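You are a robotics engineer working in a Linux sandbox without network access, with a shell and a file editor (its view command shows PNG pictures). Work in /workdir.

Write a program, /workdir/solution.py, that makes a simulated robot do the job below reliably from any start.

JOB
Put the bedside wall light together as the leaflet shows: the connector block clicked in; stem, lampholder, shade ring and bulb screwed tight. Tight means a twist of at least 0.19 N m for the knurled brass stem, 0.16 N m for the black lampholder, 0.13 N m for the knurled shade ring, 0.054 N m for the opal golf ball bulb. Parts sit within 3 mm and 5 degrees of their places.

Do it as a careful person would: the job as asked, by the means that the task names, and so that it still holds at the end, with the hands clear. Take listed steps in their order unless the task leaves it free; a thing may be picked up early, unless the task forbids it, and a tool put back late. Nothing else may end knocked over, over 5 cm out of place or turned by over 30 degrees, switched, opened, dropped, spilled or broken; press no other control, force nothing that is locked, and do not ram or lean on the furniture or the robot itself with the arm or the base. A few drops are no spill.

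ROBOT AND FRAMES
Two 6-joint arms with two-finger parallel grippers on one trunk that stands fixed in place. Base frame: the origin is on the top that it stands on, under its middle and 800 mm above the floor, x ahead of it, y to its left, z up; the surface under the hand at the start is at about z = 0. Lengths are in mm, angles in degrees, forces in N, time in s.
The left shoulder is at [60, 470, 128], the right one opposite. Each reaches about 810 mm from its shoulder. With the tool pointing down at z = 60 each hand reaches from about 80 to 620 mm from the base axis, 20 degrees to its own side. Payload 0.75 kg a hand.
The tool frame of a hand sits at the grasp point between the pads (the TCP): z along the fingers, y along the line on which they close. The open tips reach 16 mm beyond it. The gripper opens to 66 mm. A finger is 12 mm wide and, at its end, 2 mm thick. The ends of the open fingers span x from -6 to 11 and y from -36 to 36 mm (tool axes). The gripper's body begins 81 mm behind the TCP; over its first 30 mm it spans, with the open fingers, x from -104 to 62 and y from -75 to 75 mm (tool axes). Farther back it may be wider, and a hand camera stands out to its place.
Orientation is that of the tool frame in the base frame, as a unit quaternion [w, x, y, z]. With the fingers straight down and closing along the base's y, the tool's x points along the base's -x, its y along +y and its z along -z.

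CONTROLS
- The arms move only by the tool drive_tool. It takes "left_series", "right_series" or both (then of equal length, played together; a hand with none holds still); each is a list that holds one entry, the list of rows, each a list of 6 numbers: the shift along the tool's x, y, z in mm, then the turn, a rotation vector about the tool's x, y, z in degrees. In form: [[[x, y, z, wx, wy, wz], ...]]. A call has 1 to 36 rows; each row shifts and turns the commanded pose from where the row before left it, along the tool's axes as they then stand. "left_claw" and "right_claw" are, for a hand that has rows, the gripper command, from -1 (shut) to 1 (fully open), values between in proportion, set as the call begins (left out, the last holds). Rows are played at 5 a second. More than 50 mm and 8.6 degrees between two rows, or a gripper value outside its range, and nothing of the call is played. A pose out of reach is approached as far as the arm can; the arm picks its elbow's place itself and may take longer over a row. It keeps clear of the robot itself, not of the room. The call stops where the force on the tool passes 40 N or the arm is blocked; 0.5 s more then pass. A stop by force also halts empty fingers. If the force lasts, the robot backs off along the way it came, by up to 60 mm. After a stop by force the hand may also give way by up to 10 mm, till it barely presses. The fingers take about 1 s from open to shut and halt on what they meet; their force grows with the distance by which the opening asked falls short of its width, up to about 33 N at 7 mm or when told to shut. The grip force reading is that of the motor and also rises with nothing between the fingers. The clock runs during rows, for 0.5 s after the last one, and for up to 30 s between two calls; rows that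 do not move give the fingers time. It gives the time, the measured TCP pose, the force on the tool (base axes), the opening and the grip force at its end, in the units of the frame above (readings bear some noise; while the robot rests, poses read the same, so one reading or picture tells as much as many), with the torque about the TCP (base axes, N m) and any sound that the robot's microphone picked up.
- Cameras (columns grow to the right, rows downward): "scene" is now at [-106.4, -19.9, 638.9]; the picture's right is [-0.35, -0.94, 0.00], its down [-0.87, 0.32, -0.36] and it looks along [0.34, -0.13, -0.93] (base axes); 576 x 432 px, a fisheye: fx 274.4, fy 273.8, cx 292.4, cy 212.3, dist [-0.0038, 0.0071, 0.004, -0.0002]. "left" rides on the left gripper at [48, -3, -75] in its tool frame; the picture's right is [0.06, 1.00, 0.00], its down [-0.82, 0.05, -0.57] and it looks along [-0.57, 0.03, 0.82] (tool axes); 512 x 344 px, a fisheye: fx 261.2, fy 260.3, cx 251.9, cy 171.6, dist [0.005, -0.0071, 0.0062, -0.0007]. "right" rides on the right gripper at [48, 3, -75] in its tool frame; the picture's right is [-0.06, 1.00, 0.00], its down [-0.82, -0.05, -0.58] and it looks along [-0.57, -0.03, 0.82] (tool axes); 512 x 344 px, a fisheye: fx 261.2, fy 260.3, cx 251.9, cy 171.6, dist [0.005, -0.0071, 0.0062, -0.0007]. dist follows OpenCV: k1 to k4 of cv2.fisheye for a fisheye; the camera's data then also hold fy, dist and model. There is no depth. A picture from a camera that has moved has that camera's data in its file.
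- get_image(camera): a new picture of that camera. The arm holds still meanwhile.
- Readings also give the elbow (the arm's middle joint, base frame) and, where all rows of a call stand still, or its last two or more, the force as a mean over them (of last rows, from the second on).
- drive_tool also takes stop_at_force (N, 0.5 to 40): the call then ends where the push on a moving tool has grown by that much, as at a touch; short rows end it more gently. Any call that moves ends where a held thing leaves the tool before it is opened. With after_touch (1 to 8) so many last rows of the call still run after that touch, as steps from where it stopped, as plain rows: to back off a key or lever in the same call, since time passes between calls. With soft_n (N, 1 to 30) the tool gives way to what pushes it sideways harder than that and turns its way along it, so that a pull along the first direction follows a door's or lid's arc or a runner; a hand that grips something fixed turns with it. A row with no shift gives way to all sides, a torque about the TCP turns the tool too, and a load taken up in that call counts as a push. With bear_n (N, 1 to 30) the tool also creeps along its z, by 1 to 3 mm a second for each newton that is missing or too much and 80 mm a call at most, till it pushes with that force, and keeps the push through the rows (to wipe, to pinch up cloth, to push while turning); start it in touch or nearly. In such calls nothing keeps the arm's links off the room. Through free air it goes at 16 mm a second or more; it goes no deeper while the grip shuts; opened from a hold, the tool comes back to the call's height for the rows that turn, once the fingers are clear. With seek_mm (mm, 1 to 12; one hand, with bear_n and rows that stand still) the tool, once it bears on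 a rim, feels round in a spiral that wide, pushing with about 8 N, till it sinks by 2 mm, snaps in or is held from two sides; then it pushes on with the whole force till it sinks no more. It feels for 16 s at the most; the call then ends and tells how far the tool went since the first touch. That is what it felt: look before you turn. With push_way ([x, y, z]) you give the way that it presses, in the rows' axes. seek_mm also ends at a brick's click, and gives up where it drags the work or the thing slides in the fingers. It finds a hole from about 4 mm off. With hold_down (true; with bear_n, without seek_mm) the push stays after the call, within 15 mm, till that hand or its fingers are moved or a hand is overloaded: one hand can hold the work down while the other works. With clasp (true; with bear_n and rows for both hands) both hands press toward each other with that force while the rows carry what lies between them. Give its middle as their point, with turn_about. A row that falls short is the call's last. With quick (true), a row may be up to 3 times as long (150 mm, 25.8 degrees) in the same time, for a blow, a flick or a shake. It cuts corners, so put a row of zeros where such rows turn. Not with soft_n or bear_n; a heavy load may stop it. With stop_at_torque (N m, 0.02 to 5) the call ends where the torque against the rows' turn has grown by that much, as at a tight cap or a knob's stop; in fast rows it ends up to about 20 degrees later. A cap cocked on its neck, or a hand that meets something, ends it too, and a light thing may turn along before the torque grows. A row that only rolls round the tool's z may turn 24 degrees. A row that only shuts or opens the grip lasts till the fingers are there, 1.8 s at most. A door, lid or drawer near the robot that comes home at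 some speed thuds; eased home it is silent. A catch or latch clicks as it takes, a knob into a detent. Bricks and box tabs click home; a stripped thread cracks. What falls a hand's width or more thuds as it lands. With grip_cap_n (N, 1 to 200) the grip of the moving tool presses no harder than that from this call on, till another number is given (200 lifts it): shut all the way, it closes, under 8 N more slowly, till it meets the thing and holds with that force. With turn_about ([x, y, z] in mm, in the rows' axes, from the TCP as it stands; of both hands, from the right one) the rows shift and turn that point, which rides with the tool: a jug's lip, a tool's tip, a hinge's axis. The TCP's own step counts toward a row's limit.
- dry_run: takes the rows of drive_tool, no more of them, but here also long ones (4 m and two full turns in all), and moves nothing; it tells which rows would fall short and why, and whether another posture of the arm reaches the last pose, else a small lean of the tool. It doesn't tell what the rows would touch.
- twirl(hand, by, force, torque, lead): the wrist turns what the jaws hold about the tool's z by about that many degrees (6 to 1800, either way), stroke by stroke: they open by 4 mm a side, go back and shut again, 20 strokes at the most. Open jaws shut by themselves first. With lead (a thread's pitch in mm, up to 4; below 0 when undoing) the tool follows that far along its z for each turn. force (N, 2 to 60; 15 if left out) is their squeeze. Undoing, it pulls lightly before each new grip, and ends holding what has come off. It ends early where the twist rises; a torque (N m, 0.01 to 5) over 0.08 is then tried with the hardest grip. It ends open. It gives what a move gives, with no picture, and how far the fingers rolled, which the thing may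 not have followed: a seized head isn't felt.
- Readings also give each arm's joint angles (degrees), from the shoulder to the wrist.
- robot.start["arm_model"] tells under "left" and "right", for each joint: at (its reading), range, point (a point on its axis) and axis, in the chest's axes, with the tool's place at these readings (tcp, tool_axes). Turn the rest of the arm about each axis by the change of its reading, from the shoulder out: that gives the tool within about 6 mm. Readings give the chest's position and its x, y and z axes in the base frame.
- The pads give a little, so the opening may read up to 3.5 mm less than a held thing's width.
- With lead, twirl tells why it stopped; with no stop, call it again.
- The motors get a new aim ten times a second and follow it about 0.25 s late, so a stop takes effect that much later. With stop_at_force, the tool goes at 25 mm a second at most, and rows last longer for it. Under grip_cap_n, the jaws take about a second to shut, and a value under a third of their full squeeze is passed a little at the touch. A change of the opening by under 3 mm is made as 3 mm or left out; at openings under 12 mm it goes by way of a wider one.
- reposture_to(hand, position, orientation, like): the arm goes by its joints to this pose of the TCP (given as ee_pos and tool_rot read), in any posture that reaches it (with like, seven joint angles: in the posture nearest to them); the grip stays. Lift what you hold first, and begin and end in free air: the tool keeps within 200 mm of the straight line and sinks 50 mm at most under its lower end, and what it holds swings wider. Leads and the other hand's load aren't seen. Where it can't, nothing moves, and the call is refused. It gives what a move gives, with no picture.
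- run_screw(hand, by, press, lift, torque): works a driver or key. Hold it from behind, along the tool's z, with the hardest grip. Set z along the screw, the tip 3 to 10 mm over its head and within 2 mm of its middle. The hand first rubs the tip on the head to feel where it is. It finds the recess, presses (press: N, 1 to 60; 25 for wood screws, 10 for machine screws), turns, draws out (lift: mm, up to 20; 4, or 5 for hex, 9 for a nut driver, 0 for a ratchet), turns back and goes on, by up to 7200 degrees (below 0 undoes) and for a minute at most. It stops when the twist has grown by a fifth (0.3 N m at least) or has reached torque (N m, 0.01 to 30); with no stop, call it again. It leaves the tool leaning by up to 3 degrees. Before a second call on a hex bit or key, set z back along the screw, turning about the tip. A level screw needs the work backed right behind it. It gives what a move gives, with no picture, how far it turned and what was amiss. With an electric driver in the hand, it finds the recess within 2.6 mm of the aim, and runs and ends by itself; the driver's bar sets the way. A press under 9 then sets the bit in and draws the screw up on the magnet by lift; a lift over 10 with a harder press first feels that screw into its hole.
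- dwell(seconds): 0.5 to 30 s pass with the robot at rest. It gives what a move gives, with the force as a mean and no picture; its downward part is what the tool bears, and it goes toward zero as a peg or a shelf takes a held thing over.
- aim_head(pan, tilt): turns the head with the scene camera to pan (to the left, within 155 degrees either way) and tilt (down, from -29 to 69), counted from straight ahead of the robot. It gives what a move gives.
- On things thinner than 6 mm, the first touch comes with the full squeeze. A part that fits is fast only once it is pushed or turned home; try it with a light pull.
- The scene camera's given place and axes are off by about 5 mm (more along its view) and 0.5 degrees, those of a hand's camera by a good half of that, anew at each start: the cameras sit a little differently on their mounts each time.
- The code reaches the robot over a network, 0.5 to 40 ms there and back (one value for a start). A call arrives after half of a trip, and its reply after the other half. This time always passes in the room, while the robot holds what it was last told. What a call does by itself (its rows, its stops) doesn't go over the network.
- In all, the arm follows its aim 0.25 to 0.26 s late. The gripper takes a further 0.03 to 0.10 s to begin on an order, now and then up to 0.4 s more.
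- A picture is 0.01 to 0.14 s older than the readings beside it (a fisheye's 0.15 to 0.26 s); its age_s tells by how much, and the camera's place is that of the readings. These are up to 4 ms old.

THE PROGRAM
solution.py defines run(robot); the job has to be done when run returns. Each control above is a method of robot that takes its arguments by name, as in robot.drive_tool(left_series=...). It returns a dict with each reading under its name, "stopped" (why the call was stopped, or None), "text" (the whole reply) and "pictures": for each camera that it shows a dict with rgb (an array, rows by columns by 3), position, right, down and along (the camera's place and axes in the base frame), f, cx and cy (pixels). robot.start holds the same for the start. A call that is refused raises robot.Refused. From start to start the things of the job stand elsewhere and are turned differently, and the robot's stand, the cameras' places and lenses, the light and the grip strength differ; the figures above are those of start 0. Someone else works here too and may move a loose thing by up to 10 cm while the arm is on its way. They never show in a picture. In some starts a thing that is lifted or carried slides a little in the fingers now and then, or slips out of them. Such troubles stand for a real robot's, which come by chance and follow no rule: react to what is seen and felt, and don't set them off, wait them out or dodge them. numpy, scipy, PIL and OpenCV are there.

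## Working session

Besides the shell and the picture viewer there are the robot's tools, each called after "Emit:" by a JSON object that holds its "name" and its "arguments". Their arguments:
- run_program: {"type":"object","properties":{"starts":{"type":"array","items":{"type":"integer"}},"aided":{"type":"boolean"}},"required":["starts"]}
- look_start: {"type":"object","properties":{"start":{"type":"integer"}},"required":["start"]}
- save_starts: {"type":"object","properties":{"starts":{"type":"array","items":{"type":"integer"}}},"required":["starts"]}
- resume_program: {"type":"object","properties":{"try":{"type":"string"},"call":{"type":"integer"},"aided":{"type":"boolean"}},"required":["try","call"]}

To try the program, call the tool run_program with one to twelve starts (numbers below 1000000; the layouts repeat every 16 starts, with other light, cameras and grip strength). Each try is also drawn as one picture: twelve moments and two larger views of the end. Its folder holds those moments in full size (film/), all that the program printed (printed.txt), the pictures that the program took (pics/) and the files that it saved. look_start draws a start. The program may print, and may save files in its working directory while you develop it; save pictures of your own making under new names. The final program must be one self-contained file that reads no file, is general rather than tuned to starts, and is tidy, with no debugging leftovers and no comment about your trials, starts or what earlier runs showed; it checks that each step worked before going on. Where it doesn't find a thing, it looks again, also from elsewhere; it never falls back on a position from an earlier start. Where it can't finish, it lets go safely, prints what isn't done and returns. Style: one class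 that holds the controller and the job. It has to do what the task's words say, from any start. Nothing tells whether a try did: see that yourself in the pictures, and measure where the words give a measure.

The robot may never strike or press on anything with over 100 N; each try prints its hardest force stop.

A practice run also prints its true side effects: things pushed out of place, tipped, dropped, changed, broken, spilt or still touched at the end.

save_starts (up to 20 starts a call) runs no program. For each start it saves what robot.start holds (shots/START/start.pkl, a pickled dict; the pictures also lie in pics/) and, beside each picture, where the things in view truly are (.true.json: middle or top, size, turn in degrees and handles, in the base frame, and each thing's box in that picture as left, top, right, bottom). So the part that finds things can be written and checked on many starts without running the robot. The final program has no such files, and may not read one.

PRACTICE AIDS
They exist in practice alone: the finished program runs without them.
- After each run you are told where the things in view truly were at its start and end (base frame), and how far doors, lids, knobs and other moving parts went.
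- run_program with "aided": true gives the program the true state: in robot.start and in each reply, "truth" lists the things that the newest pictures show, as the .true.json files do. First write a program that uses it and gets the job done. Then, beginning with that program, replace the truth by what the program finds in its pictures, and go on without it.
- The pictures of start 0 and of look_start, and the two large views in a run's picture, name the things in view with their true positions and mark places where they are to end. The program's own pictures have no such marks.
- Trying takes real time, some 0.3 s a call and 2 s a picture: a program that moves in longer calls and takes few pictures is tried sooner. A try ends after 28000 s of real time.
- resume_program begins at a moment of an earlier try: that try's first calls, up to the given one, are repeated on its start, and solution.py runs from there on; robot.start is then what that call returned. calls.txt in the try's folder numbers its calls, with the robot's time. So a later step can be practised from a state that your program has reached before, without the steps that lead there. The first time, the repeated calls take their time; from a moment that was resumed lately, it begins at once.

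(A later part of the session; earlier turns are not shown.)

```bash
cd /workdir && cat src/o_handle.py
```

```text
    # ------------------------------------------------------------ planning

    def best_spin(self, move, T, rise):
        """How awkward it is at best to have the hand on the part at T, and the part's pose spun to suit."""
        arm, part, choices, best = move.arm, move.part, [], (np.inf, None)
        for spin in part.spins:
            tool, path = T @ spin @ move.hold.tool, []
            steps = (tool, tool @ shift(z=-BACK), shift(z=rise) @ tool, tool @ shift(z=-BACK / 2))
            askew = abs(abs(tool[2, 1]) - move.hold.slant)
            for step in steps if tool[2, 2] < .1 and askew < .6 else ():
                q = motor_angles(arm, step)
                if slack(arm, q) < 1 or abs(q[3]) > 100 or abs(q[5]) > 165 or path and np.abs(q - path[0]).max() > 40:
                    break
                path.append(q)
            if len(path) == len(steps):
                cramped = max(0, 15 - min(slack(arm, q) for q in path))
                cost = cramped / 4 + abs(path[0][3]) / 45 + abs(path[0][5]) / 120 + 6 * askew
                choices.append((cost, len(choices), path, T @ spin))
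        hand, bodies = hand_balls(move.opening), self.obstacles(arm, part)
        tips = np.r_[np.linalg.norm(hand[:, :3], axis=1) < move.opening / 2 + 18, np.zeros(10, bool)]
        for cost, _, path, spun in sorted(choices):
            if cost < best[0]:
                balls = np.array([arm_balls(arm, q, hand) for q in path])
                near, far = gap(np.vstack(balls[:, tips]), bodies, 8), gap(np.vstack(balls[:, ~tips]), bodies, 20)
                if near > 1 and far > 3:
                    best = min(best, (cost + (8 - near) / 4 + (20 - far) / 6, spun), key=lambda b: b[0])
        return best

    def moves(self, part, holds, gape=GAPE):
        """The ways to take a part; a hand or a hold that has failed on it costs more."""
        return [Record(arm=arm, part=part, hold=hold, opening=min(hold.width + gape, 66), poses=[],
                       cost=hold.cost + sum(2 + 2 * (move.hold is hold) for move in part.failures if move.arm is arm))
                for hold, arm in product(holds, self.arms)]

    def narrow(self, moves, T, rise=LIFT):
        """Those of the moves, best first, whose hold also serves with the part at T."""
        kept = []
        for move in moves:
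            cost, spun = self.best_spin(move, T, rise)
            if spun is not None:
                kept.append(altered(move, cost=move.cost + cost, poses=move.poses + [spun]))
        return sorted(kept, key=lambda move: move.cost)

    def free_places(self, part, rest):
        """Other poses on the board with room round them, the nearest to the lamp's near side first."""
        bodies, here = self.bodies(part) + [(BENCH[1:] + FIXTURES, np.eye(4))], apply(part.pose, part.middle)
        places = sorted(product((-105, -85, -50, 0, 50, 90), range(-300, 301, 25)),
                        key=lambda p: np.hypot(p[0] + 105, .6 * (p[1] - self.arms[0].base[1, 3])))
        for (x, y), yaw in product(places, (90, 0, 180, 270) if any(rest) else (90,)):
            T = resting(part, rest, yaw, x, y, MAT_TOP)
            balls = move_balls(T, part.balls)
            changed = abs(tilt_of(T) - tilt_of(part.pose)) > 45 or np.hypot(*(here[:2] - (x, y))) > 50
            if changed and on_board(*balls[:, :2].T, 12).all() and gap(balls, bodies) > 20:
                yield T

    def choose_transfer(self, part, fitters=()):
        """A move that puts a part down elsewhere, as nearly ready for one of the fitters as can be; or None."""
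        def serves(move, rest):
            return min(turn(*rest)[2] @ spin @ move.hold.tool[:, 2] for spin in part.spins) < -.3

        rests, holds = part.rests + part.odd, sorted(part.holds + part.spare, key=lambda hold: hold.cost)
        takers = [self.narrow(self.moves(part, holds, gape), part.pose) for gape in (GAPE, GAPE / 2)]
        for (rank, rest), moves in product(enumerate(rests), takers):
            righters = [move for move in self.moves(part, holds)
                        if serves(move, rest) and any(serves(move, better) for better in rests[:rank])]
            then, found = righters[:12] if rank and fitters else fitters, []
            moves = [move for move in moves if serves(move, rest)][:8]
            for T in islice(self.free_places(part, rest), 60 if moves else 0):
                later = self.narrow(then, T)
                found += [altered(move, cost=move.cost + sum(after.cost for after in later[:1]))
                          for move in (self.narrow(moves, T)[:1] if later or not then else ())]
                if len(found) >= 6:
                    break
            if found:
                move = min(found, key=lambda move: move.cost)
                return altered(move, start=move.poses[0], end=move.poses[1], final=False)
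        return None

    def make_room(self, part):
        """A move that takes the nearest loose part away from one that no hand can get at."""
        balls = move_balls(part.pose, part.balls)
        loose = [other for other in self.parts if other is not part and not other.fitted and other.pose is not None]
        rooms = [gap(balls, [(other.solids, other.pose)], 50) for other in loose]
        for room, other in sorted(zip(rooms, loose), key=lambda pair: pair[0]):
            move = room < 50 and self.locate(other, apply(other.pose, other.middle)) and self.choose_transfer(other)
            if move:
                return move
        raise RuntimeError('no hand can take it from where it lies')

    def choose_move(self, part):
        """The next move for a part: onto the lamp, or else one that leads up to that."""
        fitters = self.narrow(self.moves(part, part.holds), part.seat, part.above)
        demand(fitters, 'no hand can bring it to its seat')
        direct = self.narrow(fitters, part.pose)
        transfer = (not direct or len(part.failures) > 2) and self.choose_transfer(part, fitters[:4])
        if direct and not transfer:
            return altered(direct[0], start=direct[0].poses[1], end=direct[0].poses[0], final=True)
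        return transfer or self.make_room(part)

    # ------------------------------------------------------------ handling

    def holding(self, arm):
        return -5.5 < arm.opening - arm.width < 2 and arm.opening > .8

    def check_hold(self, arm, moved=True):
        if not self.holding(arm):
            arm.held = None
            raise RuntimeError('it slipped out of the fingers')
        demand(moved, 'the hand met something')

    def confirm(self, arm, part, start):
        """Checks from close by that the part still lies at start, and gives that pose more exactly."""
        fit = self.fit_part(part, [self.snap(arm)], start, (3, 3, .2, .7, .7, 4), (6, 4, 3, 2))
        moved, part.taker = np.linalg.norm(fit.x[:3]), arm
        shows = fit.share > .4 * self.contrast(part, start) or fit.count < 15
        demand(shows and moved < 6 and abs(fit.x[5]) < 8, 'it has been moved')
        part.pose, part.taker = fit.pose, None
        return fit.pose, moved

    def approach(self, move):
        """Brings the hand to just before the part, as wide open as there is room for; gives the part's pose."""
        arm, part, hold, start = move.arm, move.part, move.hold, move.start
        before = hold.tool @ shift(z=-min(24, np.ptp(apply(inv(hold.tool), part.skin)[:, 2])))
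        path = [motor_angles(arm, start @ T) for T in (hold.tool @ shift(z=-BACK), before)]
        for opening in np.linspace(66, move.opening, 4):
            if self.clearance(arm, path, self.obstacles(arm, part), hand_balls(opening)) > 8:
                break
        if abs(opening - arm.opening) > 3:
            self.spread(arm, opening)
        self.travel(arm, path[0])
        start, _ = self.confirm(arm, part, start)
        for _ in range(4):
            self.settle(arm, start @ before, 1.2)
            start, moved = self.confirm(arm, part, start)
            if moved < 1.5:
                return start
        raise RuntimeError('it does not lie still')

    def pick(self, move):
        """Takes the part, lifts it, and measures how it sits in the fingers."""
        arm, part, hold, start = move.arm, move.part, move.hold, self.approach(move)
        tool = start @ hold.tool
        if move.opening < arm.opening - 3:
            self.spread(arm, move.opening)
        for goal, within in ((shift(z=.7) @ tool, 6), (tool, 3)):
            demand(self.slide(arm, goal, .15), 'the fingers met something')
            miss = apply(inv(tool), self.tool(arm)[:3, 3])
            demand(miss[2] > -within and np.linalg.norm(miss) < 8, 'the fingers met something')
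        self.settle(arm, tool, .9, 4)
        self.shut(arm, part.squeeze)
        arm.width = hold.width
        demand(self.holding(arm), 'the fingers missed it')
        arm.held, arm.grip = part, inv(self.tool(arm)) @ start
        arm.grip = shift(y=-apply(arm.grip, inv(start)[:3] @ np.r_[tool[:3, 3], 1])[1]) @ arm.grip
        rise = max(LIFT, part.seat[2, 3] + part.above - start[2, 3]) if self.on_lamp(part) else LIFT
        self.check_hold(arm, self.slide(arm, shift(z=rise) @ self.tool(arm), .25))
        self.measure_held(arm)

    def carry(self, arm, T):
        """Brings the held part near a pose, and measures it there."""
        goal = motor_angles(arm, T @ inv(arm.grip))
        demand(slack(arm, goal) > -2, 'it sits badly in the fingers')
        self.park(self.other(arm))
        self.check_hold(arm, self.follow(arm, self.route(arm, goal), .8))
        self.measure_held(arm)

    def hover(self, arm, T, within=.8):
        """Brings the held part's foot exactly to a pose."""
        self.settle(arm, T @ inv(arm.grip), within, 5, arm.grip[:3, 3])
        self.check_hold(arm)

    def lower(self, arm, T):
        """Lowers the held part toward a pose, and gives the pose that it gets to."""
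        self.check_hold(arm, self.slide(arm, T @ inv(arm.grip), .1, free=False, still=2))
        arm.held.pose = self.tool(arm) @ arm.grip
        return arm.held.pose

    def release(self, arm, gape=GAPE):
        """Stops pressing, and opens the fingers."""
        self.follow(arm, [arm.q], free=False)
        self.spread(arm, min(arm.width + gape, 66))
        arm.held = None

    def withdraw(self, arm):
        """Draws the empty hand back along its fingers, or else upward."""
        for goal in (self.tool(arm) @ shift(z=-BACK), shift(z=BACK) @ self.tool(arm)):
            if slack(arm, motor_angles(arm, goal)) > -4:
                self.slide(arm, goal)
                break
        self.spread(arm, 66)

    def put_down(self, arm, T):
        part = arm.held
        self.carry(arm, shift(z=LIFT) @ T)
        self.hover(arm, shift(z=6) @ T, 1.5)
        self.lower(arm, shift(z=-1.5) @ T)
        self.release(arm)
        self.withdraw(arm)
        part.pose, part.leads = pose(np.r_[part.pose[:2, 3], T[2, 3]], T[:3, :3]), None

    def put_back(self, move):
        """Puts the held part down where it was taken, as it now sits in the fingers."""
        part, T = move.part, move.start @ move.hold.tool @ move.arm.grip
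        floor = max(underside(part, move.start), self.ground(*apply(T, part.middle)[:2]))
        self.put_down(move.arm, shift(z=floor - underside(part, T)) @ T)
```

```bash
cd /workdir && cat src/p_job.py src/z_run.py
```

```text
    # ------------------------------------------------------------- fitting

    def on_lamp(self, part):
        """Whether the part is on its post or in its socket, at whatever height."""
        offset = part.pose[:3, 3] - part.seat[:3, 3]
        return np.hypot(*offset[:2]) < 6 and -4 < offset[2] < part.entry + 2 and tilt_of(part.pose) < 25

    def peck(self, arm, part, end, offset):
        """Tries the held part at an offset from its axis; tells whether it went in."""
        mouth = shift(*offset, part.entry) @ end
        self.hover(arm, shift(z=2.5) @ mouth)
        for depth in (min(5, part.bite + 3), part.bite + 4.5):
            self.lower(arm, shift(z=-depth) @ mouth)
            if part.watched:
                self.measure_held(arm, True)
            sunk = mouth[2, 3] - part.pose[2, 3]
            if not 1 < sunk < part.bite:
                break
        self.touched()
        return sunk >= part.bite

    def insert(self, arm, part, end):
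        """Lowers the held part over its post or into its socket; where it lands on the rim, tries round about."""
        self.carry(arm, shift(z=part.above) @ end)
        if part.watched:
            self.measure_held(arm, True)
        for count, offset in enumerate(PECKS):
            if count or part.watched or part is self.cover:
                self.check_hold(arm, self.slide(arm, shift(*offset, part.entry + 6) @ end @ inv(arm.grip), .2))
                self.measure_held(arm, part.watched)
            if self.peck(arm, part, end, offset):
                self.park(self.other(arm))
                return end if part.watched else pose(np.r_[part.pose[:2, 3], end[2, 3]], end[:3, :3])
        raise RuntimeError('it does not go in')

    def press(self, arm):
        """Presses straight down from where the hand is, ever harder; tells whether something clicked."""
        for force in range(10, 45, 4):
            torques = force / 1000 * np.degrees(-self.tool(arm)[2, :3] @ joint_slopes(arm, arm.q)[:3])
            goal = arm.q + torques / STIFFNESS - lag(arm, arm.q, np.clip(torques, -1, 1))
            if not self.send(arm, paced(arm, [arm.command, goal], .2) + [goal]) or self.clicked():
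                break
        return self.clicked()

    def clicked(self):
        return any('snap' in sound or 'click' in sound for sound in self.sounds)

    def click_in(self, part):
        """Presses the block, which lies between its clips, home with the shut fingertips."""
        moves = self.narrow(self.moves(part, part.holds[:1]), part.pose, 0)
        demand(moves, 'no hand can press it')
        arm, tool = moves[0].arm, moves[0].poses[0] @ shift(z=2 * part.middle[2]) @ pose(R=DOWN) @ shift(-4, 0, -16.5)
        self.track_lamp(arm)
        self.travel(arm, motor_angles(arm, shift(z=BACK) @ tool))
        self.spread(arm, 0)
        self.settle(arm, shift(z=5) @ tool)
        self.slide(arm, shift(z=-1) @ tool, .1, free=False)
        part.secured = self.press(arm)
        self.withdraw(arm)
        self.touched()
        demand(part.secured, 'it does not click in')

    def wound_back(self, arm, tool):
        """The tool's pose, turned about the lamp's axis to where a clockwise stroke begins."""
        for _ in range(2):
            tool = turn(z=arm.sense * motor_angles(arm, tool)[5] + STROKE / 2) @ tool
        return tool

    def stroke(self, arm, part, push):
        """Turns the part clockwise in a light grip as far as the wrist goes; tells whether it met its seat."""
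        thread, start = part.thread, arm.q[5]
        self.slide(arm, shift(z=-push - thread.pitch / 2) @ self.tool(arm), .2, still=0, free=False)
        pace = 7 if part.pose[2, 3] - part.seat[2, 3] < thread.pitch + 2 else 15
        free = self.roll(arm, min(STROKE / 2, arm.sense * arm.command[5] + 35 * pace), pace, stop_at_torque=thread.snug)
        part.pose = shift(z=max(part.seat[2, 3], part.pose[2, 3] - thread.pitch * abs(arm.q[5] - start) / 360))
        self.touched()
        demand(self.holding(arm), 'the fingers slid off it')
        return not free

    def tighten(self, arm, part, twist):
        """Turns on slowly in a firm grip; tells whether the twist rose by that much."""
        self.shut(arm, part.squeeze)
        free = self.roll(arm, arm.sense * arm.command[5] + 28, .8, stop_at_torque=twist)
        demand(self.holding(arm), 'the fingers slid off it')
        return not free and 'torque grew' in self.reply['text']

    def regrip(self, arm, part):
        """Opens the hand, turns it back round a part that is on its thread, and takes that anew."""
        hold = part.thread.hold
        self.release(arm, 12)
        demand(self.roll(arm, -STROKE / 2, 23.5, still=3), 'the hand met something')
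        fit = self.fit_part(part, [self.snap(arm)], part.pose, (.5, .5, 2.5, 1, 1, .1))
        if fit.share > .45:
            part.pose = shift(z=max(part.seat[2, 3], (part.pose[2, 3] + fit.pose[2, 3]) / 2))
        self.settle(arm, self.wound_back(arm, part.pose @ hold.tool), .8, 4)
        self.shut(arm, part.thread.squeeze)
        arm.width = hold.width
        demand(self.holding(arm), 'it is no longer on its thread')

    def reach_thread(self, part):
        """Brings an open hand down round a part that stands on its thread; gives that arm."""
        hold = part.thread.hold
        moves = self.narrow(self.moves(part, [hold]), shift(z=part.pose[2, 3]), 0)
        demand(moves, 'no hand can turn it')
        arm = moves[0].arm
        self.track_lamp(arm)
        grasp = apply(part.pose, (0, 0, apply(hold.tool, (0, 0, 5))[2]))
        tool = self.wound_back(arm, shift(z=part.pose[2, 3]) @ hold.tool)
        self.travel(arm, motor_angles(arm, shift(*grasp[:2], BACK) @ tool))
        self.spread(arm, moves[0].opening)
        self.settle(arm, shift(*grasp[:2], 24) @ tool, 1.2)
        demand(self.slide(arm, shift(*grasp[:2]) @ tool, .15), 'the fingers met something')
        self.shut(arm, part.thread.squeeze)
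        arm.width = hold.width
        demand(self.holding(arm), 'it is no longer on its thread')
        self.slide(arm, tool, .1, free=False)
        part.pose = shift(z=part.pose[2, 3])
        return arm

    def screw(self, arm, part):
        """Screws the part that the hand grips down stroke by stroke, till it is tight."""
        thread, arm.held, snug = part.thread, None, False
        twists = [1.15 * thread.tight + .04, 1.1 * thread.tight + .02]
        if np.hypot(*self.tool(arm)[:2, 3]) > 1.8 or tilt_of(self.tool(arm)) < 177.5:
            self.regrip(arm, part)
        for count in range(int(part.entry / thread.pitch) + 8):
            if self.stroke(arm, part, .3 if count else 2):
                self.regrip(arm, part)
                part.secured = self.tighten(arm, part, twists[snug])
                snug = True
            if part.secured:
                break
            self.regrip(arm, part)
        self.release(arm, 12)
        self.withdraw(arm)
        demand(part.secured, 'it does not get tight')

    def install(self, move):
        """Fits the part that the hand holds."""
        arm, part, end = move.arm, move.part, move.end
        turning = part.thread is not None and move.hold is part.thread.hold
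        if turning:
            end = self.wound_back(arm, end @ inv(arm.grip)) @ arm.grip
        self.sounds = []
        end = self.insert(arm, part, end)
        if not turning or part.pose[2, 3] > end[2, 3] + 10:
            self.lower(arm, shift(z=6.5 if turning else 4.5 if part.thread else -1.5) @ end)
        if turning and part.pose[2, 3] < end[2, 3] + 13:
            self.shut(arm, part.thread.squeeze)
            self.screw(arm, part)
        else:
            part.secured = part is self.block and self.press(arm)
            self.release(arm)
            self.withdraw(arm)
        if part is self.cover and self.seated(part, 3):
            part.pose, self.landmarks = part.seat, part.landmarks
        self.touched()

    def inspect(self, part):
        """Measures from two sides how a part sits or lies on the lamp; tells whether it is on its post."""
        middle, pictures = apply(part.seat, part.middle), []
        for _ in range(4):
            picture = self.look_at(middle, 125 + part.radius, tilts=(20, 35, 50), across=True,
                                   unlike=[picture.pose[:3, 3] for picture in pictures])
            demand(picture, 'its seat can not be seen')
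            if not picture.arm.sighted:
                self.track_lamp(picture.arm)
                picture.pose = true_tool(picture.arm, picture.q) @ true_mount(picture.arm)
            pictures.append(picture)
            if len(pictures) > 1:
                fit = max((self.fit_part(part, pictures[-2:], shift(z=z) @ part.seat, (2, 2, 3, 4, 4, 4))
                           for z in np.linspace(0, part.entry, 4)), key=lambda f: f.merit)
                if not .25 < fit.share < .5:
                    break
        fit = reaimed(part, pictures[-2:], fit, self.screens(part), 45)
        if fit.share <= .4 and part.perches:
            fit = max((self.fit_part(part, pictures[-2:], T, LOOSELY, (9, 5, 3, 2)) for T in part.perches),
                      key=lambda f: f.merit)
            fit = reaimed(part, pictures[-2:], fit, self.screens(part), 70)
        if fit.share > .4:
            part.pose = fit.pose
        return fit.share > .4 and self.on_lamp(part)

    def seated(self, part, leeway):
        miss = apply(part.pose, part.middle) - apply(part.seat, part.middle)
        turned = tilt_of(part.pose) if part.round else \
            min(np.linalg.norm(untwist(inv(part.seat @ spin) @ part.pose)[3:]) for spin in part.spins)
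        return np.linalg.norm(miss) < leeway and turned < 4.5

    def recover(self, move):
        """Gets the hands empty and clear after a setback; what is held goes back where it was taken."""
        for arm in self.arms:
            if arm.held:
                try:
                    self.check_hold(arm, self.slide(arm, shift(z=arm.held.above) @ self.tool(arm), .2))
                    self.put_back(move)
                except (RuntimeError, self.robot.Refused):
                    arm.held = None
            close = arm.opening < 64 or self.clearance(arm, [arm.q], self.bodies(), hand_balls(66)) < 12
            if close and not arm.parked:
                arm.width = max(arm.opening, 10)
                self.release(arm)
                self.withdraw(arm)

    def whereabouts(self, part, handled):
        """Measures where a part is; while one that was handled is missing, the arms keep clear of the lamp's top."""
        if part.pose is None or not self.on_lamp(part) or not self.inspect(part):
            part.secured = False
            places = [part.seat, shift(z=part.entry) @ part.seat] + part.perches[::5]
            self.phantoms = [(part.solids, T) for T in places if handled]
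            self.find(part)
        self.phantoms = []

    def fit(self, part):
        """Gets one part onto the lamp, trying anew after setbacks."""
        setbacks, retightened, move, landmarks = 0, 0, None, self.landmarks
        for _ in range(24):
            try:
                self.whereabouts(part, move is not None)
                loose = not part.secured and (part.thread or part is self.block)
                if self.seated(part, 2.7 + min(retightened, 2)) and not loose:
                    part.fitted, part.pose, self.landmarks = True, part.seat, part.landmarks
                    return
                retightened, part.secured, self.landmarks = retightened + part.secured, False, landmarks
                if part.thread and self.on_lamp(part):
                    demand(retightened < 4, 'it is tight, but not on its seat')
                    self.screw(self.reach_thread(part), part)
                    continue
                if part is self.block and self.seated(part, 2.7):
                    self.click_in(part)
                    continue
                move = self.choose_move(part)
                for arm in (self.other(move.arm), move.arm)[not part.watched:] if move.final else ():
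                    self.track_lamp(arm)
                self.pick(move)
                if move.final:
                    self.install(move)
                else:
                    self.put_down(move.arm, move.end)
                    move.part.failures = []
            except (RuntimeError, self.robot.Refused) as trouble:
                setbacks += 1
                print(f'{part.name}: {trouble}')
                if move:
                    move.part.failures.append(move)
                self.recover(move)
                if setbacks == 8:
                    break
        raise RuntimeError(f'the {part.name} could not be fitted')

    def work(self):
        try:
            self.find_bench()
            self.survey()
            self.learn_arms()
            for part in self.parts:
                self.fit(part)
                print(f'{part.name}: fitted')
        except (RuntimeError, self.robot.Refused) as trouble:
            print(f'Stopped: {trouble}.')
        for arm in self.arms:
            try:
                self.park(arm)
            except (RuntimeError, self.robot.Refused) as trouble:
                print(f'The {arm.hand} arm is not parked: {trouble}.')
        undone = [part.name for part in self.parts if not part.fitted]
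        print('Not done: ' + ', '.join(undone) + '.' if undone else 'The wall light is put together.')


def run(robot):
    Fitter(robot).work()
```

```bash
cd /workdir && cat src/*.py > solution.py && python3 -m py_compile solution.py && wc -l solution.py && grep -c "^class " solution.py && grep -n -E "open\(|pickle|imwrite|imread|truth|np\.load|np\.save" solution.py; python3 -m pyflakes solution.py 2>&1 | head; cp solution.py /workdir/dev/final_v1.py
```

```text
1997 solution.py
1
python3.13: No module named pyflakes
```

Emit:
{"name": "run_program", "arguments": {"starts": [15,48,49,50,51,52,53,54,55,56], "aided": false}}

```text
start 15: the simulator could not run this start; take another

start 48: the program ran to its end; ended at 1338 s after 636 calls; force stops 0; side effects: none; picture: runs/042_start48/film.png
truly, at the start (base frame, mm): brass wall light cover middle [245.0, 200.0, 25.0], turned -90.0 degrees; brass lampholder cup middle [325.0, 123.0, 20.0], turned -23.0 degrees; enamel dish shade middle [305.0, -205.0, 25.0], turned -90.0 degrees; lever connector block middle [151.0, 187.0, 19.0], turned -117.0 degrees; knurled brass stem middle [154.0, 0.0, 25.0], turned -1.0 degrees; black lampholder middle [361.0, 205.0, 31.0], turned 139.0 degrees; knurled shade ring middle [261.0, -323.0, 19.0], turned -8.0 degrees; opal golf ball bulb middle [370.0, -323.0, 30.0], turned 170.0 degrees; arbor press ram middle [475.0, -330.0, 190.0], slid to -0.0 (shut 0.0, open 40.0); arbor press lever middle [525.0, -378.0, 308.0], turned to -0.0 degrees (shut 0.0, open 100.0); bedside wall light leaflet middle [524.0, 12.0, 133.0], turned -90.0 degrees; oak wall light pattress middle [260.0, -10.0, 40.0], turned -90.0 degrees; fluted dowel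 middle [475.0, -330.0, 82.0], slid to 0.0 (shut 0.0, open 25.0); wall kit board middle [260.0, -10.0, 14.0], turned -90.0 degrees; dowel joint block middle [475.0, -330.0, 50.0], turned -90.0 degrees; laser level switch middle [540.0, 300.0, 88.0], turned to -8.0 degrees (shut -8.0, open 8.0)
truly, at the end (base frame, mm): brass wall light cover middle [262.0, -10.0, 43.0], turned -90.0 degrees; brass lampholder cup middle [261.0, -10.0, 104.0], turned -46.0 degrees; enamel dish shade middle [261.0, -10.0, 132.0], turned -23.0 degrees; knurled brass stem middle [261.0, -11.0, 83.0], turned 14.0 degrees; black lampholder middle [261.0, -11.0, 124.0], turned -30.0 degrees; knurled shade ring middle [261.0, -11.0, 129.0], turned 176.0 degrees; opal golf ball bulb middle [261.0, -11.0, 169.0], turned -47.0 degrees; drill driver chuck middle [337.0, 410.0, 208.0], turned to -0.0 degrees (shut 0.0, open 360.0); glue gun switch middle [250.0, -620.0, 149.0], turned to -8.0 degrees (shut -8.0, open 8.0); glue gun trigger middle [241.0, -604.0, 85.0], slid to -0.0 (shut 0.0, open 12.0); oak wall light pattress middle [261.0, -11.0, 40.0], turned -90.0 degrees; wall kit board middle [260.0, -10.0, 14.0], turned -90.0 degrees
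truly, parts that move: arbor press ram slides from 0 (shut) to 40 (open) mm: -0 at the start, -0 to -0 on the way, -0 at the end; arbor press lever turns from 0 (shut) to 100 (open) degrees: -0 at the start, -0 to -0 on the way, -0 at the end; fluted dowel slides from 0 (shut) to 25 (open) mm: 0 at the start, 0 to 0 on the way, 0 at the end; laser level switch turns from -8 (shut) to 8 (open) degrees: -8 at the start, -8 to -8 on the way, -8 at the end; drill driver trigger slides from 0 (shut) to 8 (open) mm: -0 at the start, -0 to -0 on the way, -0 at the end; drill driver battery release button slides from 0 (shut) to 4 (open) mm: -0 at the start, -0 to -0 on the way, -0 at the end; glue gun switch turns from -8 (shut) to 8 (open) degrees: -8 at the start, -8 to -8 on the way, -8 at the end; glue gun trigger slides from 0 (shut) to 12 (open) mm: -0 at the start, -0 to -0 on the way, -0 at the end
connector block: fitted
brass cover: fitted
stem: fitted
cup: fitted
lampholder: fitted
shade: fitted
shade ring: fitted
bulb: fitted
The wall light is put together.

start 49: the program ran to its end; ended at 1395 s after 651 calls; force stops 0; side effects: none; picture: runs/042_start49/film.png
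truly, at the start (base frame, mm): brass wall light cover middle [295.0, 150.0, 25.0], turned -90.0 degrees; brass lampholder cup middle [414.0, -69.0, 20.0], turned -148.0 degrees; enamel dish shade middle [355.0, -255.0, 25.0], turned -90.0 degrees; lever connector block middle [237.0, 212.0, 19.0], turned 155.0 degrees; knurled brass stem middle [236.0, 155.0, 25.0], turned 102.0 degrees; black lampholder middle [414.0, 156.0, 31.0], turned -85.0 degrees; knurled shade ring middle [228.0, -149.0, 19.0], turned -91.0 degrees; opal golf ball bulb middle [317.0, -378.0, 30.0], turned -152.0 degrees; arbor press ram middle [525.0, -380.0, 190.0], slid to -0.0 (shut 0.0, open 40.0); arbor press lever middle [575.0, -428.0, 308.0], turned to -0.0 degrees (shut 0.0, open 100.0); fluted dowel middle [525.0, -380.0, 82.0], slid to 0.0 (shut 0.0, open 25.0); dowel joint block middle [525.0, -380.0, 50.0], turned -90.0 degrees; glue gun switch middle [300.0, -670.0, 149.0], turned to -8.0 degrees (shut -8.0, open 8.0); oak wall light pattress middle [310.0, -60.0, 40.0], turned -90.0 degrees; glue gun trigger middle [291.0, -654.0, 85.0], slid to -0.0 (shut 0.0, open 12.0); wall kit board middle [310.0, -60.0, 14.0], turned -90.0 degrees
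truly, at the end (base frame, mm): brass wall light cover middle [311.0, -59.0, 43.0], turned 90.0 degrees; enamel dish shade middle [312.0, -58.0, 132.0], turned -54.0 degrees; knurled brass stem middle [311.0, -59.0, 83.0], turned 155.0 degrees; black lampholder middle [311.0, -59.0, 124.0], turned -30.0 degrees; knurled shade ring middle [311.0, -59.0, 129.0], turned -159.0 degrees; opal golf ball bulb middle [311.0, -59.0, 169.0], turned -134.0 degrees; drill driver chuck middle [387.0, 360.0, 208.0], turned to -0.0 degrees (shut 0.0, open 360.0); opened caulk cartridge middle [309.0, 447.0, 29.0], turned -94.0 degrees; oak wall light pattress middle [311.0, -59.0, 40.0], turned -90.0 degrees
truly, parts that move: arbor press ram slides from 0 (shut) to 40 (open) mm: -0 at the start, -0 to -0 on the way, -0 at the end; arbor press lever turns from 0 (shut) to 100 (open) degrees: -0 at the start, -0 to -0 on the way, -0 at the end; fluted dowel slides from 0 (shut) to 25 (open) mm: 0 at the start, 0 to 0 on the way, 0 at the end; glue gun switch turns from -8 (shut) to 8 (open) degrees: -8 at the start, -8 to -8 on the way, -8 at the end; glue gun trigger slides from 0 (shut) to 12 (open) mm: -0 at the start, -0 to -0 on the way, -0 at the end; drill driver chuck turns from 0 (shut) to 360 (open) degrees: -0 at the start, -0 to -0 on the way, -0 at the end; laser level switch turns from -8 (shut) to 8 (open) degrees: -8 at the start, -8 to -8 on the way, -8 at the end; drill driver battery release button slides from 0 (shut) to 4 (open) mm: -0 at the start, -0 to -0 on the way, -0 at the end
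connector block: fitted
brass cover: fitted
stem: fitted
cup: fitted
lampholder: fitted
shade: fitted
shade ring: fitted
bulb: fitted
The wall light is put together.

start 50: the program ran to its end; ended at 1408 s after 664 calls; force stops 0; side effects: none; picture: runs/042_start50/film.png
truly, at the start (base frame, mm): brass wall light cover middle [295.0, 150.0, 25.0], turned -90.0 degrees; brass lampholder cup middle [398.0, 4.0, 20.0], turned -92.0 degrees; enamel dish shade middle [355.0, -255.0, 25.0], turned -90.0 degrees; lever connector block middle [211.0, -12.0, 19.0], turned 98.0 degrees; knurled brass stem middle [219.0, 193.0, 25.0], turned -166.0 degrees; black lampholder middle [425.0, 195.0, 31.0], turned 27.0 degrees; knurled shade ring middle [238.0, -213.0, 19.0], turned -166.0 degrees; opal golf ball bulb middle [411.0, -391.0, 30.0], turned 53.0 degrees; oak wall light pattress middle [310.0, -60.0, 40.0], turned -90.0 degrees; wall kit board middle [310.0, -60.0, 14.0], turned -90.0 degrees; drill driver chuck middle [387.0, 360.0, 208.0], turned to -0.0 degrees (shut 0.0, open 360.0); arbor press ram middle [525.0, -380.0, 190.0], slid to -0.0 (shut 0.0, open 40.0); drill driver direction switch middle [512.0, 356.0, 175.0], slid to 0.0 (shut 0.0, open 8.0); drill driver middle [495.0, 360.0, 144.0], turned 90.0 degrees; bedside wall light leaflet middle [585.0, -57.0, 133.0], turned -88.0 degrees; laser level switch middle [590.0, 250.0, 88.0], turned to -8.0 degrees (shut -8.0, open 8.0)
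truly, at the end (base frame, mm): brass wall light cover middle [310.0, -61.0, 43.0], turned -90.0 degrees; brass lampholder cup middle [310.0, -62.0, 104.0], turned 154.0 degrees; enamel dish shade middle [310.0, -61.0, 132.0], turned 82.0 degrees; knurled brass stem middle [310.0, -61.0, 83.0], turned 10.0 degrees; black lampholder middle [310.0, -61.0, 124.0], turned 147.0 degrees; knurled shade ring middle [310.0, -61.0, 129.0], turned 32.0 degrees; opal golf ball bulb middle [310.0, -61.0, 169.0], turned -133.0 degrees; drill driver chuck middle [387.0, 360.0, 208.0], turned to -0.0 degrees (shut 0.0, open 360.0); oak wall light pattress middle [310.0, -61.0, 40.0], turned -89.0 degrees; wall kit board middle [310.0, -60.0, 14.0], turned -90.0 degrees
truly, parts that move: drill driver chuck turns from 0 (shut) to 360 (open) degrees: -0 at the start, -0 to -0 on the way, -0 at the end; arbor press ram slides from 0 (shut) to 40 (open) mm: -0 at the start, -0 to -0 on the way, -0 at the end; drill driver direction switch slides from 0 (shut) to 8 (open) mm: 0 at the start, 0 to 0 on the way, 0 at the end; laser level switch turns from -8 (shut) to 8 (open) degrees: -8 at the start, -8 to -8 on the way, -8 at the end; drill driver battery release button slides from 0 (shut) to 4 (open) mm: -0 at the start, -0 to -0 on the way, -0 at the end; glue gun trigger slides from 0 (shut) to 12 (open) mm: -0 at the start, -0 to -0 on the way, -0 at the end; arbor press lever turns from 0 (shut) to 100 (open) degrees: -0 at the start, -0 to -0 on the way, -0 at the end; fluted dowel slides from 0 (shut) to 25 (open) mm: 0 at the start, 0 to 0 on the way, 0 at the end
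connector block: fitted
brass cover: it has been moved
brass cover: fitted
stem: fitted
cup: fitted
lampholder: fitted
shade: fitted
shade ring: fitted
bulb: fitted
The wall light is put together.

start 51: the program ran to its end; ended at 1284 s after 600 calls; force stops 0; side effects: none; picture: runs/042_start51/film.png
truly, at the start (base frame, mm): brass wall light cover middle [257.0, 160.0, 25.0], turned 98.0 degrees; brass lampholder cup middle [335.0, 150.0, 20.0], turned -90.0 degrees; enamel dish shade middle [305.0, -205.0, 25.0], turned -90.0 degrees; lever connector block middle [172.0, 269.0, 19.0], turned -147.0 degrees; knurled brass stem middle [189.0, 205.0, 25.0], turned 11.0 degrees; black lampholder middle [357.0, 209.0, 31.0], turned -57.0 degrees; knurled shade ring middle [180.0, -170.0, 19.0], turned -90.0 degrees; opal golf ball bulb middle [395.0, -330.0, 35.0], turned 123.0 degrees; arbor press ram middle [475.0, -330.0, 190.0], slid to -0.0 (shut 0.0, open 40.0); drill driver chuck middle [337.0, 410.0, 208.0], turned to -0.0 degrees (shut 0.0, open 360.0); oak wall light pattress middle [260.0, -10.0, 40.0], turned -90.0 degrees; bedside wall light leaflet middle [536.0, -14.0, 133.0], turned -92.0 degrees; wall kit board middle [260.0, -10.0, 14.0], turned -90.0 degrees; drill driver trigger middle [432.0, 410.0, 160.0], slid to -0.0 (shut 0.0, open 8.0); drill driver direction switch middle [462.0, 406.0, 175.0], slid to 0.0 (shut 0.0, open 8.0); drill driver middle [445.0, 410.0, 144.0], turned 90.0 degrees
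truly, at the end (base frame, mm): brass wall light cover middle [260.0, -11.0, 43.0], turned 90.0 degrees; brass lampholder cup middle [259.0, -11.0, 104.0], turned -68.0 degrees; enamel dish shade middle [259.0, -10.0, 132.0], turned 102.0 degrees; knurled brass stem middle [260.0, -10.0, 83.0], turned -62.0 degrees; black lampholder middle [260.0, -10.0, 124.0], turned -104.0 degrees; knurled shade ring middle [260.0, -10.0, 129.0], turned 26.0 degrees; opal golf ball bulb middle [260.0, -10.0, 169.0], turned 121.0 degrees; drill driver chuck middle [337.0, 410.0, 208.0], turned to -0.0 degrees (shut 0.0, open 360.0); glue gun switch middle [250.0, -620.0, 149.0], turned to -8.0 degrees (shut -8.0, open 8.0); glue gun trigger middle [241.0, -604.0, 85.0], slid to -0.0 (shut 0.0, open 12.0); oak wall light pattress middle [260.0, -10.0, 40.0], turned -90.0 degrees; wall kit board middle [260.0, -10.0, 14.0], turned -90.0 degrees; glue gun middle [236.0, -596.0, 73.0], turned -150.0 degrees
truly, parts that move: arbor press ram slides from 0 (shut) to 40 (open) mm: -0 at the start, -0 to -0 on the way, -0 at the end; drill driver chuck turns from 0 (shut) to 360 (open) degrees: -0 at the start, -0 to -0 on the way, -0 at the end; drill driver trigger slides from 0 (shut) to 8 (open) mm: -0 at the start, -0 to -0 on the way, -0 at the end; drill driver direction switch slides from 0 (shut) to 8 (open) mm: 0 at the start, 0 to 0 on the way, 0 at the end; glue gun switch turns from -8 (shut) to 8 (open) degrees: -8 at the start, -8 to -8 on the way, -8 at the end; drill driver battery release button slides from 0 (shut) to 4 (open) mm: -0 at the start, -0 to -0 on the way, -0 at the end; glue gun trigger slides from 0 (shut) to 12 (open) mm: -0 at the start, -0 to -0 on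 the way, -0 at the end; arbor press lever turns from 0 (shut) to 100 (open) degrees: -0 at the start, -0 to -0 on the way, -0 at the end
connector block: fitted
brass cover: fitted
stem: fitted
cup: fitted
lampholder: fitted
shade: fitted
shade ring: fitted
bulb: fitted
The wall light is put together.

start 52: the simulator could not run this start; take another

start 53: the program ran to its end; ended at 1342 s after 641 calls; force stops 0; side effects: none; picture: runs/042_start53/film.png
truly, at the start (base frame, mm): brass wall light cover middle [306.0, 285.0, 25.0], turned -84.0 degrees; brass lampholder cup middle [377.0, 217.0, 20.0], turned -7.0 degrees; enamel dish shade middle [355.0, -105.0, 25.0], turned -90.0 degrees; lever connector block middle [206.0, 187.0, 19.0], turned -164.0 degrees; knurled brass stem middle [229.0, 271.0, 25.0], turned 144.0 degrees; black lampholder middle [429.0, 350.0, 31.0], turned 45.0 degrees; knurled shade ring middle [230.0, -70.0, 19.0], turned -90.0 degrees; opal golf ball bulb middle [444.0, -395.0, 18.0], turned 140.0 degrees; drill driver chuck middle [387.0, 510.0, 208.0], turned to -0.0 degrees (shut 0.0, open 360.0); oak wall light pattress middle [310.0, 90.0, 40.0], turned -90.0 degrees; wall kit board middle [310.0, 90.0, 14.0], turned -90.0 degrees; arbor press ram middle [525.0, -230.0, 190.0], slid to -0.0 (shut 0.0, open 40.0); drill driver trigger middle [482.0, 510.0, 160.0], slid to -0.0 (shut 0.0, open 8.0); drill driver middle [495.0, 510.0, 144.0], turned 90.0 degrees; bedside wall light leaflet middle [563.0, 88.0, 133.0], turned -89.0 degrees; fluted dowel middle [525.0, -230.0, 82.0], slid to 0.0 (shut 0.0, open 25.0)
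truly, at the end (base frame, mm): brass wall light cover middle [313.0, 88.0, 43.0], turned -91.0 degrees; brass lampholder cup middle [313.0, 88.0, 104.0], turned -30.0 degrees; enamel dish shade middle [313.0, 89.0, 132.0], turned -27.0 degrees; knurled brass stem middle [312.0, 89.0, 83.0], turned -35.0 degrees; black lampholder middle [312.0, 89.0, 124.0], turned -180.0 degrees; knurled shade ring middle [312.0, 89.0, 129.0], turned 80.0 degrees; opal golf ball bulb middle [312.0, 89.0, 169.0], turned 50.0 degrees; glue gun switch middle [300.0, -520.0, 149.0], turned to -8.0 degrees (shut -8.0, open 8.0); glue gun trigger middle [291.0, -504.0, 85.0], slid to -0.0 (shut 0.0, open 12.0); glue gun middle [286.0, -496.0, 73.0], turned -150.0 degrees; oak wall light pattress middle [312.0, 89.0, 40.0], turned -90.0 degrees; wall kit board middle [312.0, 88.0, 14.0], turned -90.0 degrees
truly, parts that move: drill driver chuck turns from 0 (shut) to 360 (open) degrees: -0 at the start, -0 to -0 on the way, -0 at the end; arbor press ram slides from 0 (shut) to 40 (open) mm: -0 at the start, -0 to -0 on the way, -0 at the end; drill driver trigger slides from 0 (shut) to 8 (open) mm: -0 at the start, -0 to -0 on the way, -0 at the end; fluted dowel slides from 0 (shut) to 25 (open) mm: 0 at the start, 0 to 0 on the way, 0 at the end; glue gun switch turns from -8 (shut) to 8 (open) degrees: -8 at the start, -8 to -8 on the way, -8 at the end; glue gun trigger slides from 0 (shut) to 12 (open) mm: -0 at the start, -0 to -0 on the way, -0 at the end; drill driver battery release button slides from 0 (shut) to 4 (open) mm: -0 at the start, -0 to -0 on the way, -0 at the end; laser level switch turns from -8 (shut) to 8 (open) degrees: -8 at the start, -8 to -8 on the way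, -8 at the end
connector block: fitted
brass cover: it has been moved
brass cover: fitted
stem: fitted
cup: fitted
lampholder: fitted
shade: fitted
shade ring: fitted
bulb: fitted
The wall light is put together.

start 54: the program ran to its end; ended at 1326 s after 609 calls; force stops 0; side effects: none; picture: runs/042_start54/film.png
truly, at the start (base frame, mm): brass wall light cover middle [245.0, 200.0, 25.0], turned -90.0 degrees; brass lampholder cup middle [367.0, 92.0, 20.0], turned 90.0 degrees; enamel dish shade middle [305.0, -205.0, 25.0], turned -90.0 degrees; lever connector block middle [158.0, 21.0, 19.0], turned 0.0 degrees; knurled brass stem middle [184.0, -33.0, 25.0], turned -107.0 degrees; black lampholder middle [324.0, 199.0, 31.0], turned -129.0 degrees; knurled shade ring middle [116.0, -153.0, 17.0], turned -110.0 degrees; opal golf ball bulb middle [390.0, -374.0, 35.0], turned 145.0 degrees; arbor press ram middle [475.0, -330.0, 190.0], slid to -0.0 (shut 0.0, open 40.0); fluted dowel middle [475.0, -330.0, 82.0], slid to 0.0 (shut 0.0, open 25.0); arbor press lever middle [525.0, -378.0, 308.0], turned to -0.0 degrees (shut 0.0, open 100.0); dowel joint block middle [475.0, -330.0, 50.0], turned -90.0 degrees; oak wall light pattress middle [260.0, -10.0, 40.0], turned -90.0 degrees; bedside wall light leaflet middle [528.0, -26.0, 133.0], turned -88.0 degrees; wall kit board middle [260.0, -10.0, 14.0], turned -90.0 degrees; laser level switch middle [540.0, 300.0, 88.0], turned to -8.0 degrees (shut -8.0, open 8.0)
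truly, at the end (base frame, mm): brass wall light cover middle [259.0, -12.0, 43.0], turned -90.0 degrees; enamel dish shade middle [258.0, -12.0, 132.0], turned 97.0 degrees; knurled brass stem middle [259.0, -11.0, 83.0], turned -30.0 degrees; black lampholder middle [259.0, -11.0, 124.0], turned -165.0 degrees; knurled shade ring middle [259.0, -11.0, 129.0], turned -73.0 degrees; opal golf ball bulb middle [259.0, -11.0, 169.0], turned -124.0 degrees; drill driver chuck middle [337.0, 410.0, 208.0], turned to -0.0 degrees (shut 0.0, open 360.0); oak wall light pattress middle [259.0, -11.0, 40.0], turned -90.0 degrees; wall kit board middle [260.0, -11.0, 14.0], turned -90.0 degrees; glue gun switch middle [250.0, -620.0, 149.0], turned to -8.0 degrees (shut -8.0, open 8.0); drill driver trigger middle [432.0, 410.0, 160.0], slid to -0.0 (shut 0.0, open 8.0)
truly, parts that move: arbor press ram slides from 0 (shut) to 40 (open) mm: -0 at the start, -0 to -0 on the way, -0 at the end; fluted dowel slides from 0 (shut) to 25 (open) mm: 0 at the start, 0 to 0 on the way, 0 at the end; arbor press lever turns from 0 (shut) to 100 (open) degrees: -0 at the start, -0 to -0 on the way, -0 at the end; laser level switch turns from -8 (shut) to 8 (open) degrees: -8 at the start, -8 to -8 on the way, -8 at the end; drill driver chuck turns from 0 (shut) to 360 (open) degrees: -0 at the start, -0 to -0 on the way, -0 at the end; drill driver trigger slides from 0 (shut) to 8 (open) mm: -0 at the start, -0 to -0 on the way, -0 at the end; drill driver direction switch slides from 0 (shut) to 8 (open) mm: 0 at the start, 0 to 0 on the way, 0 at the end; glue gun switch turns from -8 (shut) to 8 (open) degrees: -8 at the start, -8 to -8 on the way, -8 at the end
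connector block: fitted
brass cover: fitted
stem: fitted
cup: fitted
lampholder: fitted
shade: fitted
shade ring: fitted
bulb: fitted
The wall light is put together.

start 55: the program ran to its end; ended at 1484 s after 708 calls; force stops 0; side effects: none; picture: runs/042_start55/film.png
truly, at the start (base frame, mm): brass wall light cover middle [253.0, 237.0, 25.0], turned -75.0 degrees; brass lampholder cup middle [253.0, 114.0, 20.0], turned 41.0 degrees; enamel dish shade middle [305.0, -205.0, 25.0], turned -90.0 degrees; lever connector block middle [183.0, -55.0, 19.0], turned 6.0 degrees; knurled brass stem middle [162.0, 205.0, 25.0], turned 67.0 degrees; black lampholder middle [345.0, -57.0, 31.0], turned -65.0 degrees; knurled shade ring middle [114.0, -157.0, 16.0], turned -120.0 degrees; opal golf ball bulb middle [292.0, -316.0, 30.0], turned 56.0 degrees; oak wall light pattress middle [260.0, -10.0, 40.0], turned -90.0 degrees; wall kit board middle [260.0, -10.0, 14.0], turned -90.0 degrees; arbor press ram middle [475.0, -330.0, 190.0], slid to -0.0 (shut 0.0, open 40.0); bedside wall light leaflet middle [535.0, -6.0, 133.0], turned -89.0 degrees; drill driver chuck middle [337.0, 410.0, 208.0], turned to -0.0 degrees (shut 0.0, open 360.0); dowel joint block middle [475.0, -330.0, 50.0], turned -90.0 degrees; drill driver trigger middle [432.0, 410.0, 160.0], slid to -0.0 (shut 0.0, open 8.0); drill driver middle [445.0, 410.0, 144.0], turned 90.0 degrees
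truly, at the end (base frame, mm): brass wall light cover middle [260.0, -8.0, 43.0], turned -90.0 degrees; enamel dish shade middle [261.0, -7.0, 132.0], turned 85.0 degrees; knurled brass stem middle [261.0, -9.0, 83.0], turned -75.0 degrees; black lampholder middle [261.0, -9.0, 124.0], turned -38.0 degrees; knurled shade ring middle [261.0, -9.0, 129.0], turned -84.0 degrees; opal golf ball bulb middle [261.0, -9.0, 169.0], turned -12.0 degrees; drill driver chuck middle [337.0, 410.0, 208.0], turned to -0.0 degrees (shut 0.0, open 360.0); glue gun switch middle [250.0, -620.0, 149.0], turned to -8.0 degrees (shut -8.0, open 8.0); oak wall light pattress middle [261.0, -9.0, 40.0], turned -90.0 degrees; wall kit board middle [260.0, -9.0, 14.0], turned -90.0 degrees
truly, parts that move: arbor press ram slides from 0 (shut) to 40 (open) mm: -0 at the start, -0 to -0 on the way, -0 at the end; drill driver chuck turns from 0 (shut) to 360 (open) degrees: -0 at the start, -0 to -0 on the way, -0 at the end; drill driver trigger slides from 0 (shut) to 8 (open) mm: -0 at the start, -0 to -0 on the way, -0 at the end; drill driver battery release button slides from 0 (shut) to 4 (open) mm: -0 at the start, -0 to -0 on the way, -0 at the end; glue gun switch turns from -8 (shut) to 8 (open) degrees: -8 at the start, -8 to -8 on the way, -8 at the end; arbor press lever turns from 0 (shut) to 100 (open) degrees: -0 at the start, -0 to -0 on the way, -0 at the end; laser level switch turns from -8 (shut) to 8 (open) degrees: -8 at the start, -8 to -8 on the way, -8 at the end; fluted dowel slides from 0 (shut) to 25 (open) mm: 0 at the start, 0 to 0 on the way, 0 at the end
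connector block: fitted
brass cover: fitted
stem: fitted
cup: fitted
lampholder: fitted
shade: fitted
shade ring: it is no longer on its thread
shade ring: fitted
bulb: fitted
The wall light is put together.

start 56: the program ran to its end; ended at 1358 s after 637 calls; force stops 0; side effects: none; picture: runs/042_start56/film.png
truly, at the start (base frame, mm): brass wall light cover middle [295.0, 250.0, 25.0], turned -90.0 degrees; brass lampholder cup middle [410.0, 58.0, 20.0], turned -89.0 degrees; enamel dish shade middle [355.0, -155.0, 25.0], turned -90.0 degrees; lever connector block middle [210.0, 223.0, 19.0], turned 25.0 degrees; knurled brass stem middle [237.0, 84.0, 25.0], turned -155.0 degrees; black lampholder middle [371.0, 278.0, 31.0], turned 139.0 degrees; knurled shade ring middle [196.0, -111.0, 19.0], turned 37.0 degrees; opal golf ball bulb middle [310.0, -319.0, 27.0], turned -150.0 degrees; oak wall light pattress middle [310.0, 40.0, 40.0], turned -90.0 degrees; wall kit board middle [310.0, 40.0, 14.0], turned -90.0 degrees; bedside wall light leaflet middle [568.0, 58.0, 133.0], turned -90.0 degrees; arbor press ram middle [525.0, -280.0, 190.0], slid to -0.0 (shut 0.0, open 40.0); drill driver chuck middle [387.0, 460.0, 208.0], turned to -0.0 degrees (shut 0.0, open 360.0); fluted dowel middle [525.0, -280.0, 82.0], slid to 0.0 (shut 0.0, open 25.0); drill driver trigger middle [482.0, 460.0, 160.0], slid to -0.0 (shut 0.0, open 8.0); dowel joint block middle [525.0, -280.0, 50.0], turned -90.0 degrees
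truly, at the end (base frame, mm): brass wall light cover middle [311.0, 41.0, 43.0], turned 89.0 degrees; brass lampholder cup middle [310.0, 40.0, 104.0], turned -114.0 degrees; enamel dish shade middle [312.0, 40.0, 132.0], turned 51.0 degrees; knurled brass stem middle [310.0, 40.0, 83.0], turned -3.0 degrees; black lampholder middle [310.0, 40.0, 124.0], turned 135.0 degrees; knurled shade ring middle [310.0, 40.0, 129.0], turned -21.0 degrees; opal golf ball bulb middle [310.0, 40.0, 169.0], turned -158.0 degrees; glue gun switch middle [300.0, -570.0, 149.0], turned to -8.0 degrees (shut -8.0, open 8.0); drill driver chuck middle [387.0, 460.0, 208.0], turned to -0.0 degrees (shut 0.0, open 360.0); glue gun middle [286.0, -546.0, 73.0], turned -150.0 degrees
truly, parts that move: arbor press ram slides from 0 (shut) to 40 (open) mm: -0 at the start, -0 to -0 on the way, -0 at the end; drill driver chuck turns from 0 (shut) to 360 (open) degrees: -0 at the start, -0 to -0 on the way, -0 at the end; fluted dowel slides from 0 (shut) to 25 (open) mm: 0 at the start, 0 to 0 on the way, 0 at the end; drill driver trigger slides from 0 (shut) to 8 (open) mm: -0 at the start, -0 to -0 on the way, -0 at the end; glue gun switch turns from -8 (shut) to 8 (open) degrees: -8 at the start, -8 to -8 on the way, -8 at the end; glue gun trigger slides from 0 (shut) to 12 (open) mm: -0 at the start, -0 to -0 on the way, -0 at the end; drill driver direction switch slides from 0 (shut) to 8 (open) mm: 0 at the start, 0 to 0 on the way, 0 at the end; drill driver battery release button slides from 0 (shut) to 4 (open) mm: -0 at the start, -0 to -0 on the way, -0 at the end
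connector block: fitted
brass cover: fitted
stem: fitted
cup: fitted
lampholder: fitted
shade: fitted
shade ring: fitted
bulb: fitted
The wall light is put together.
```

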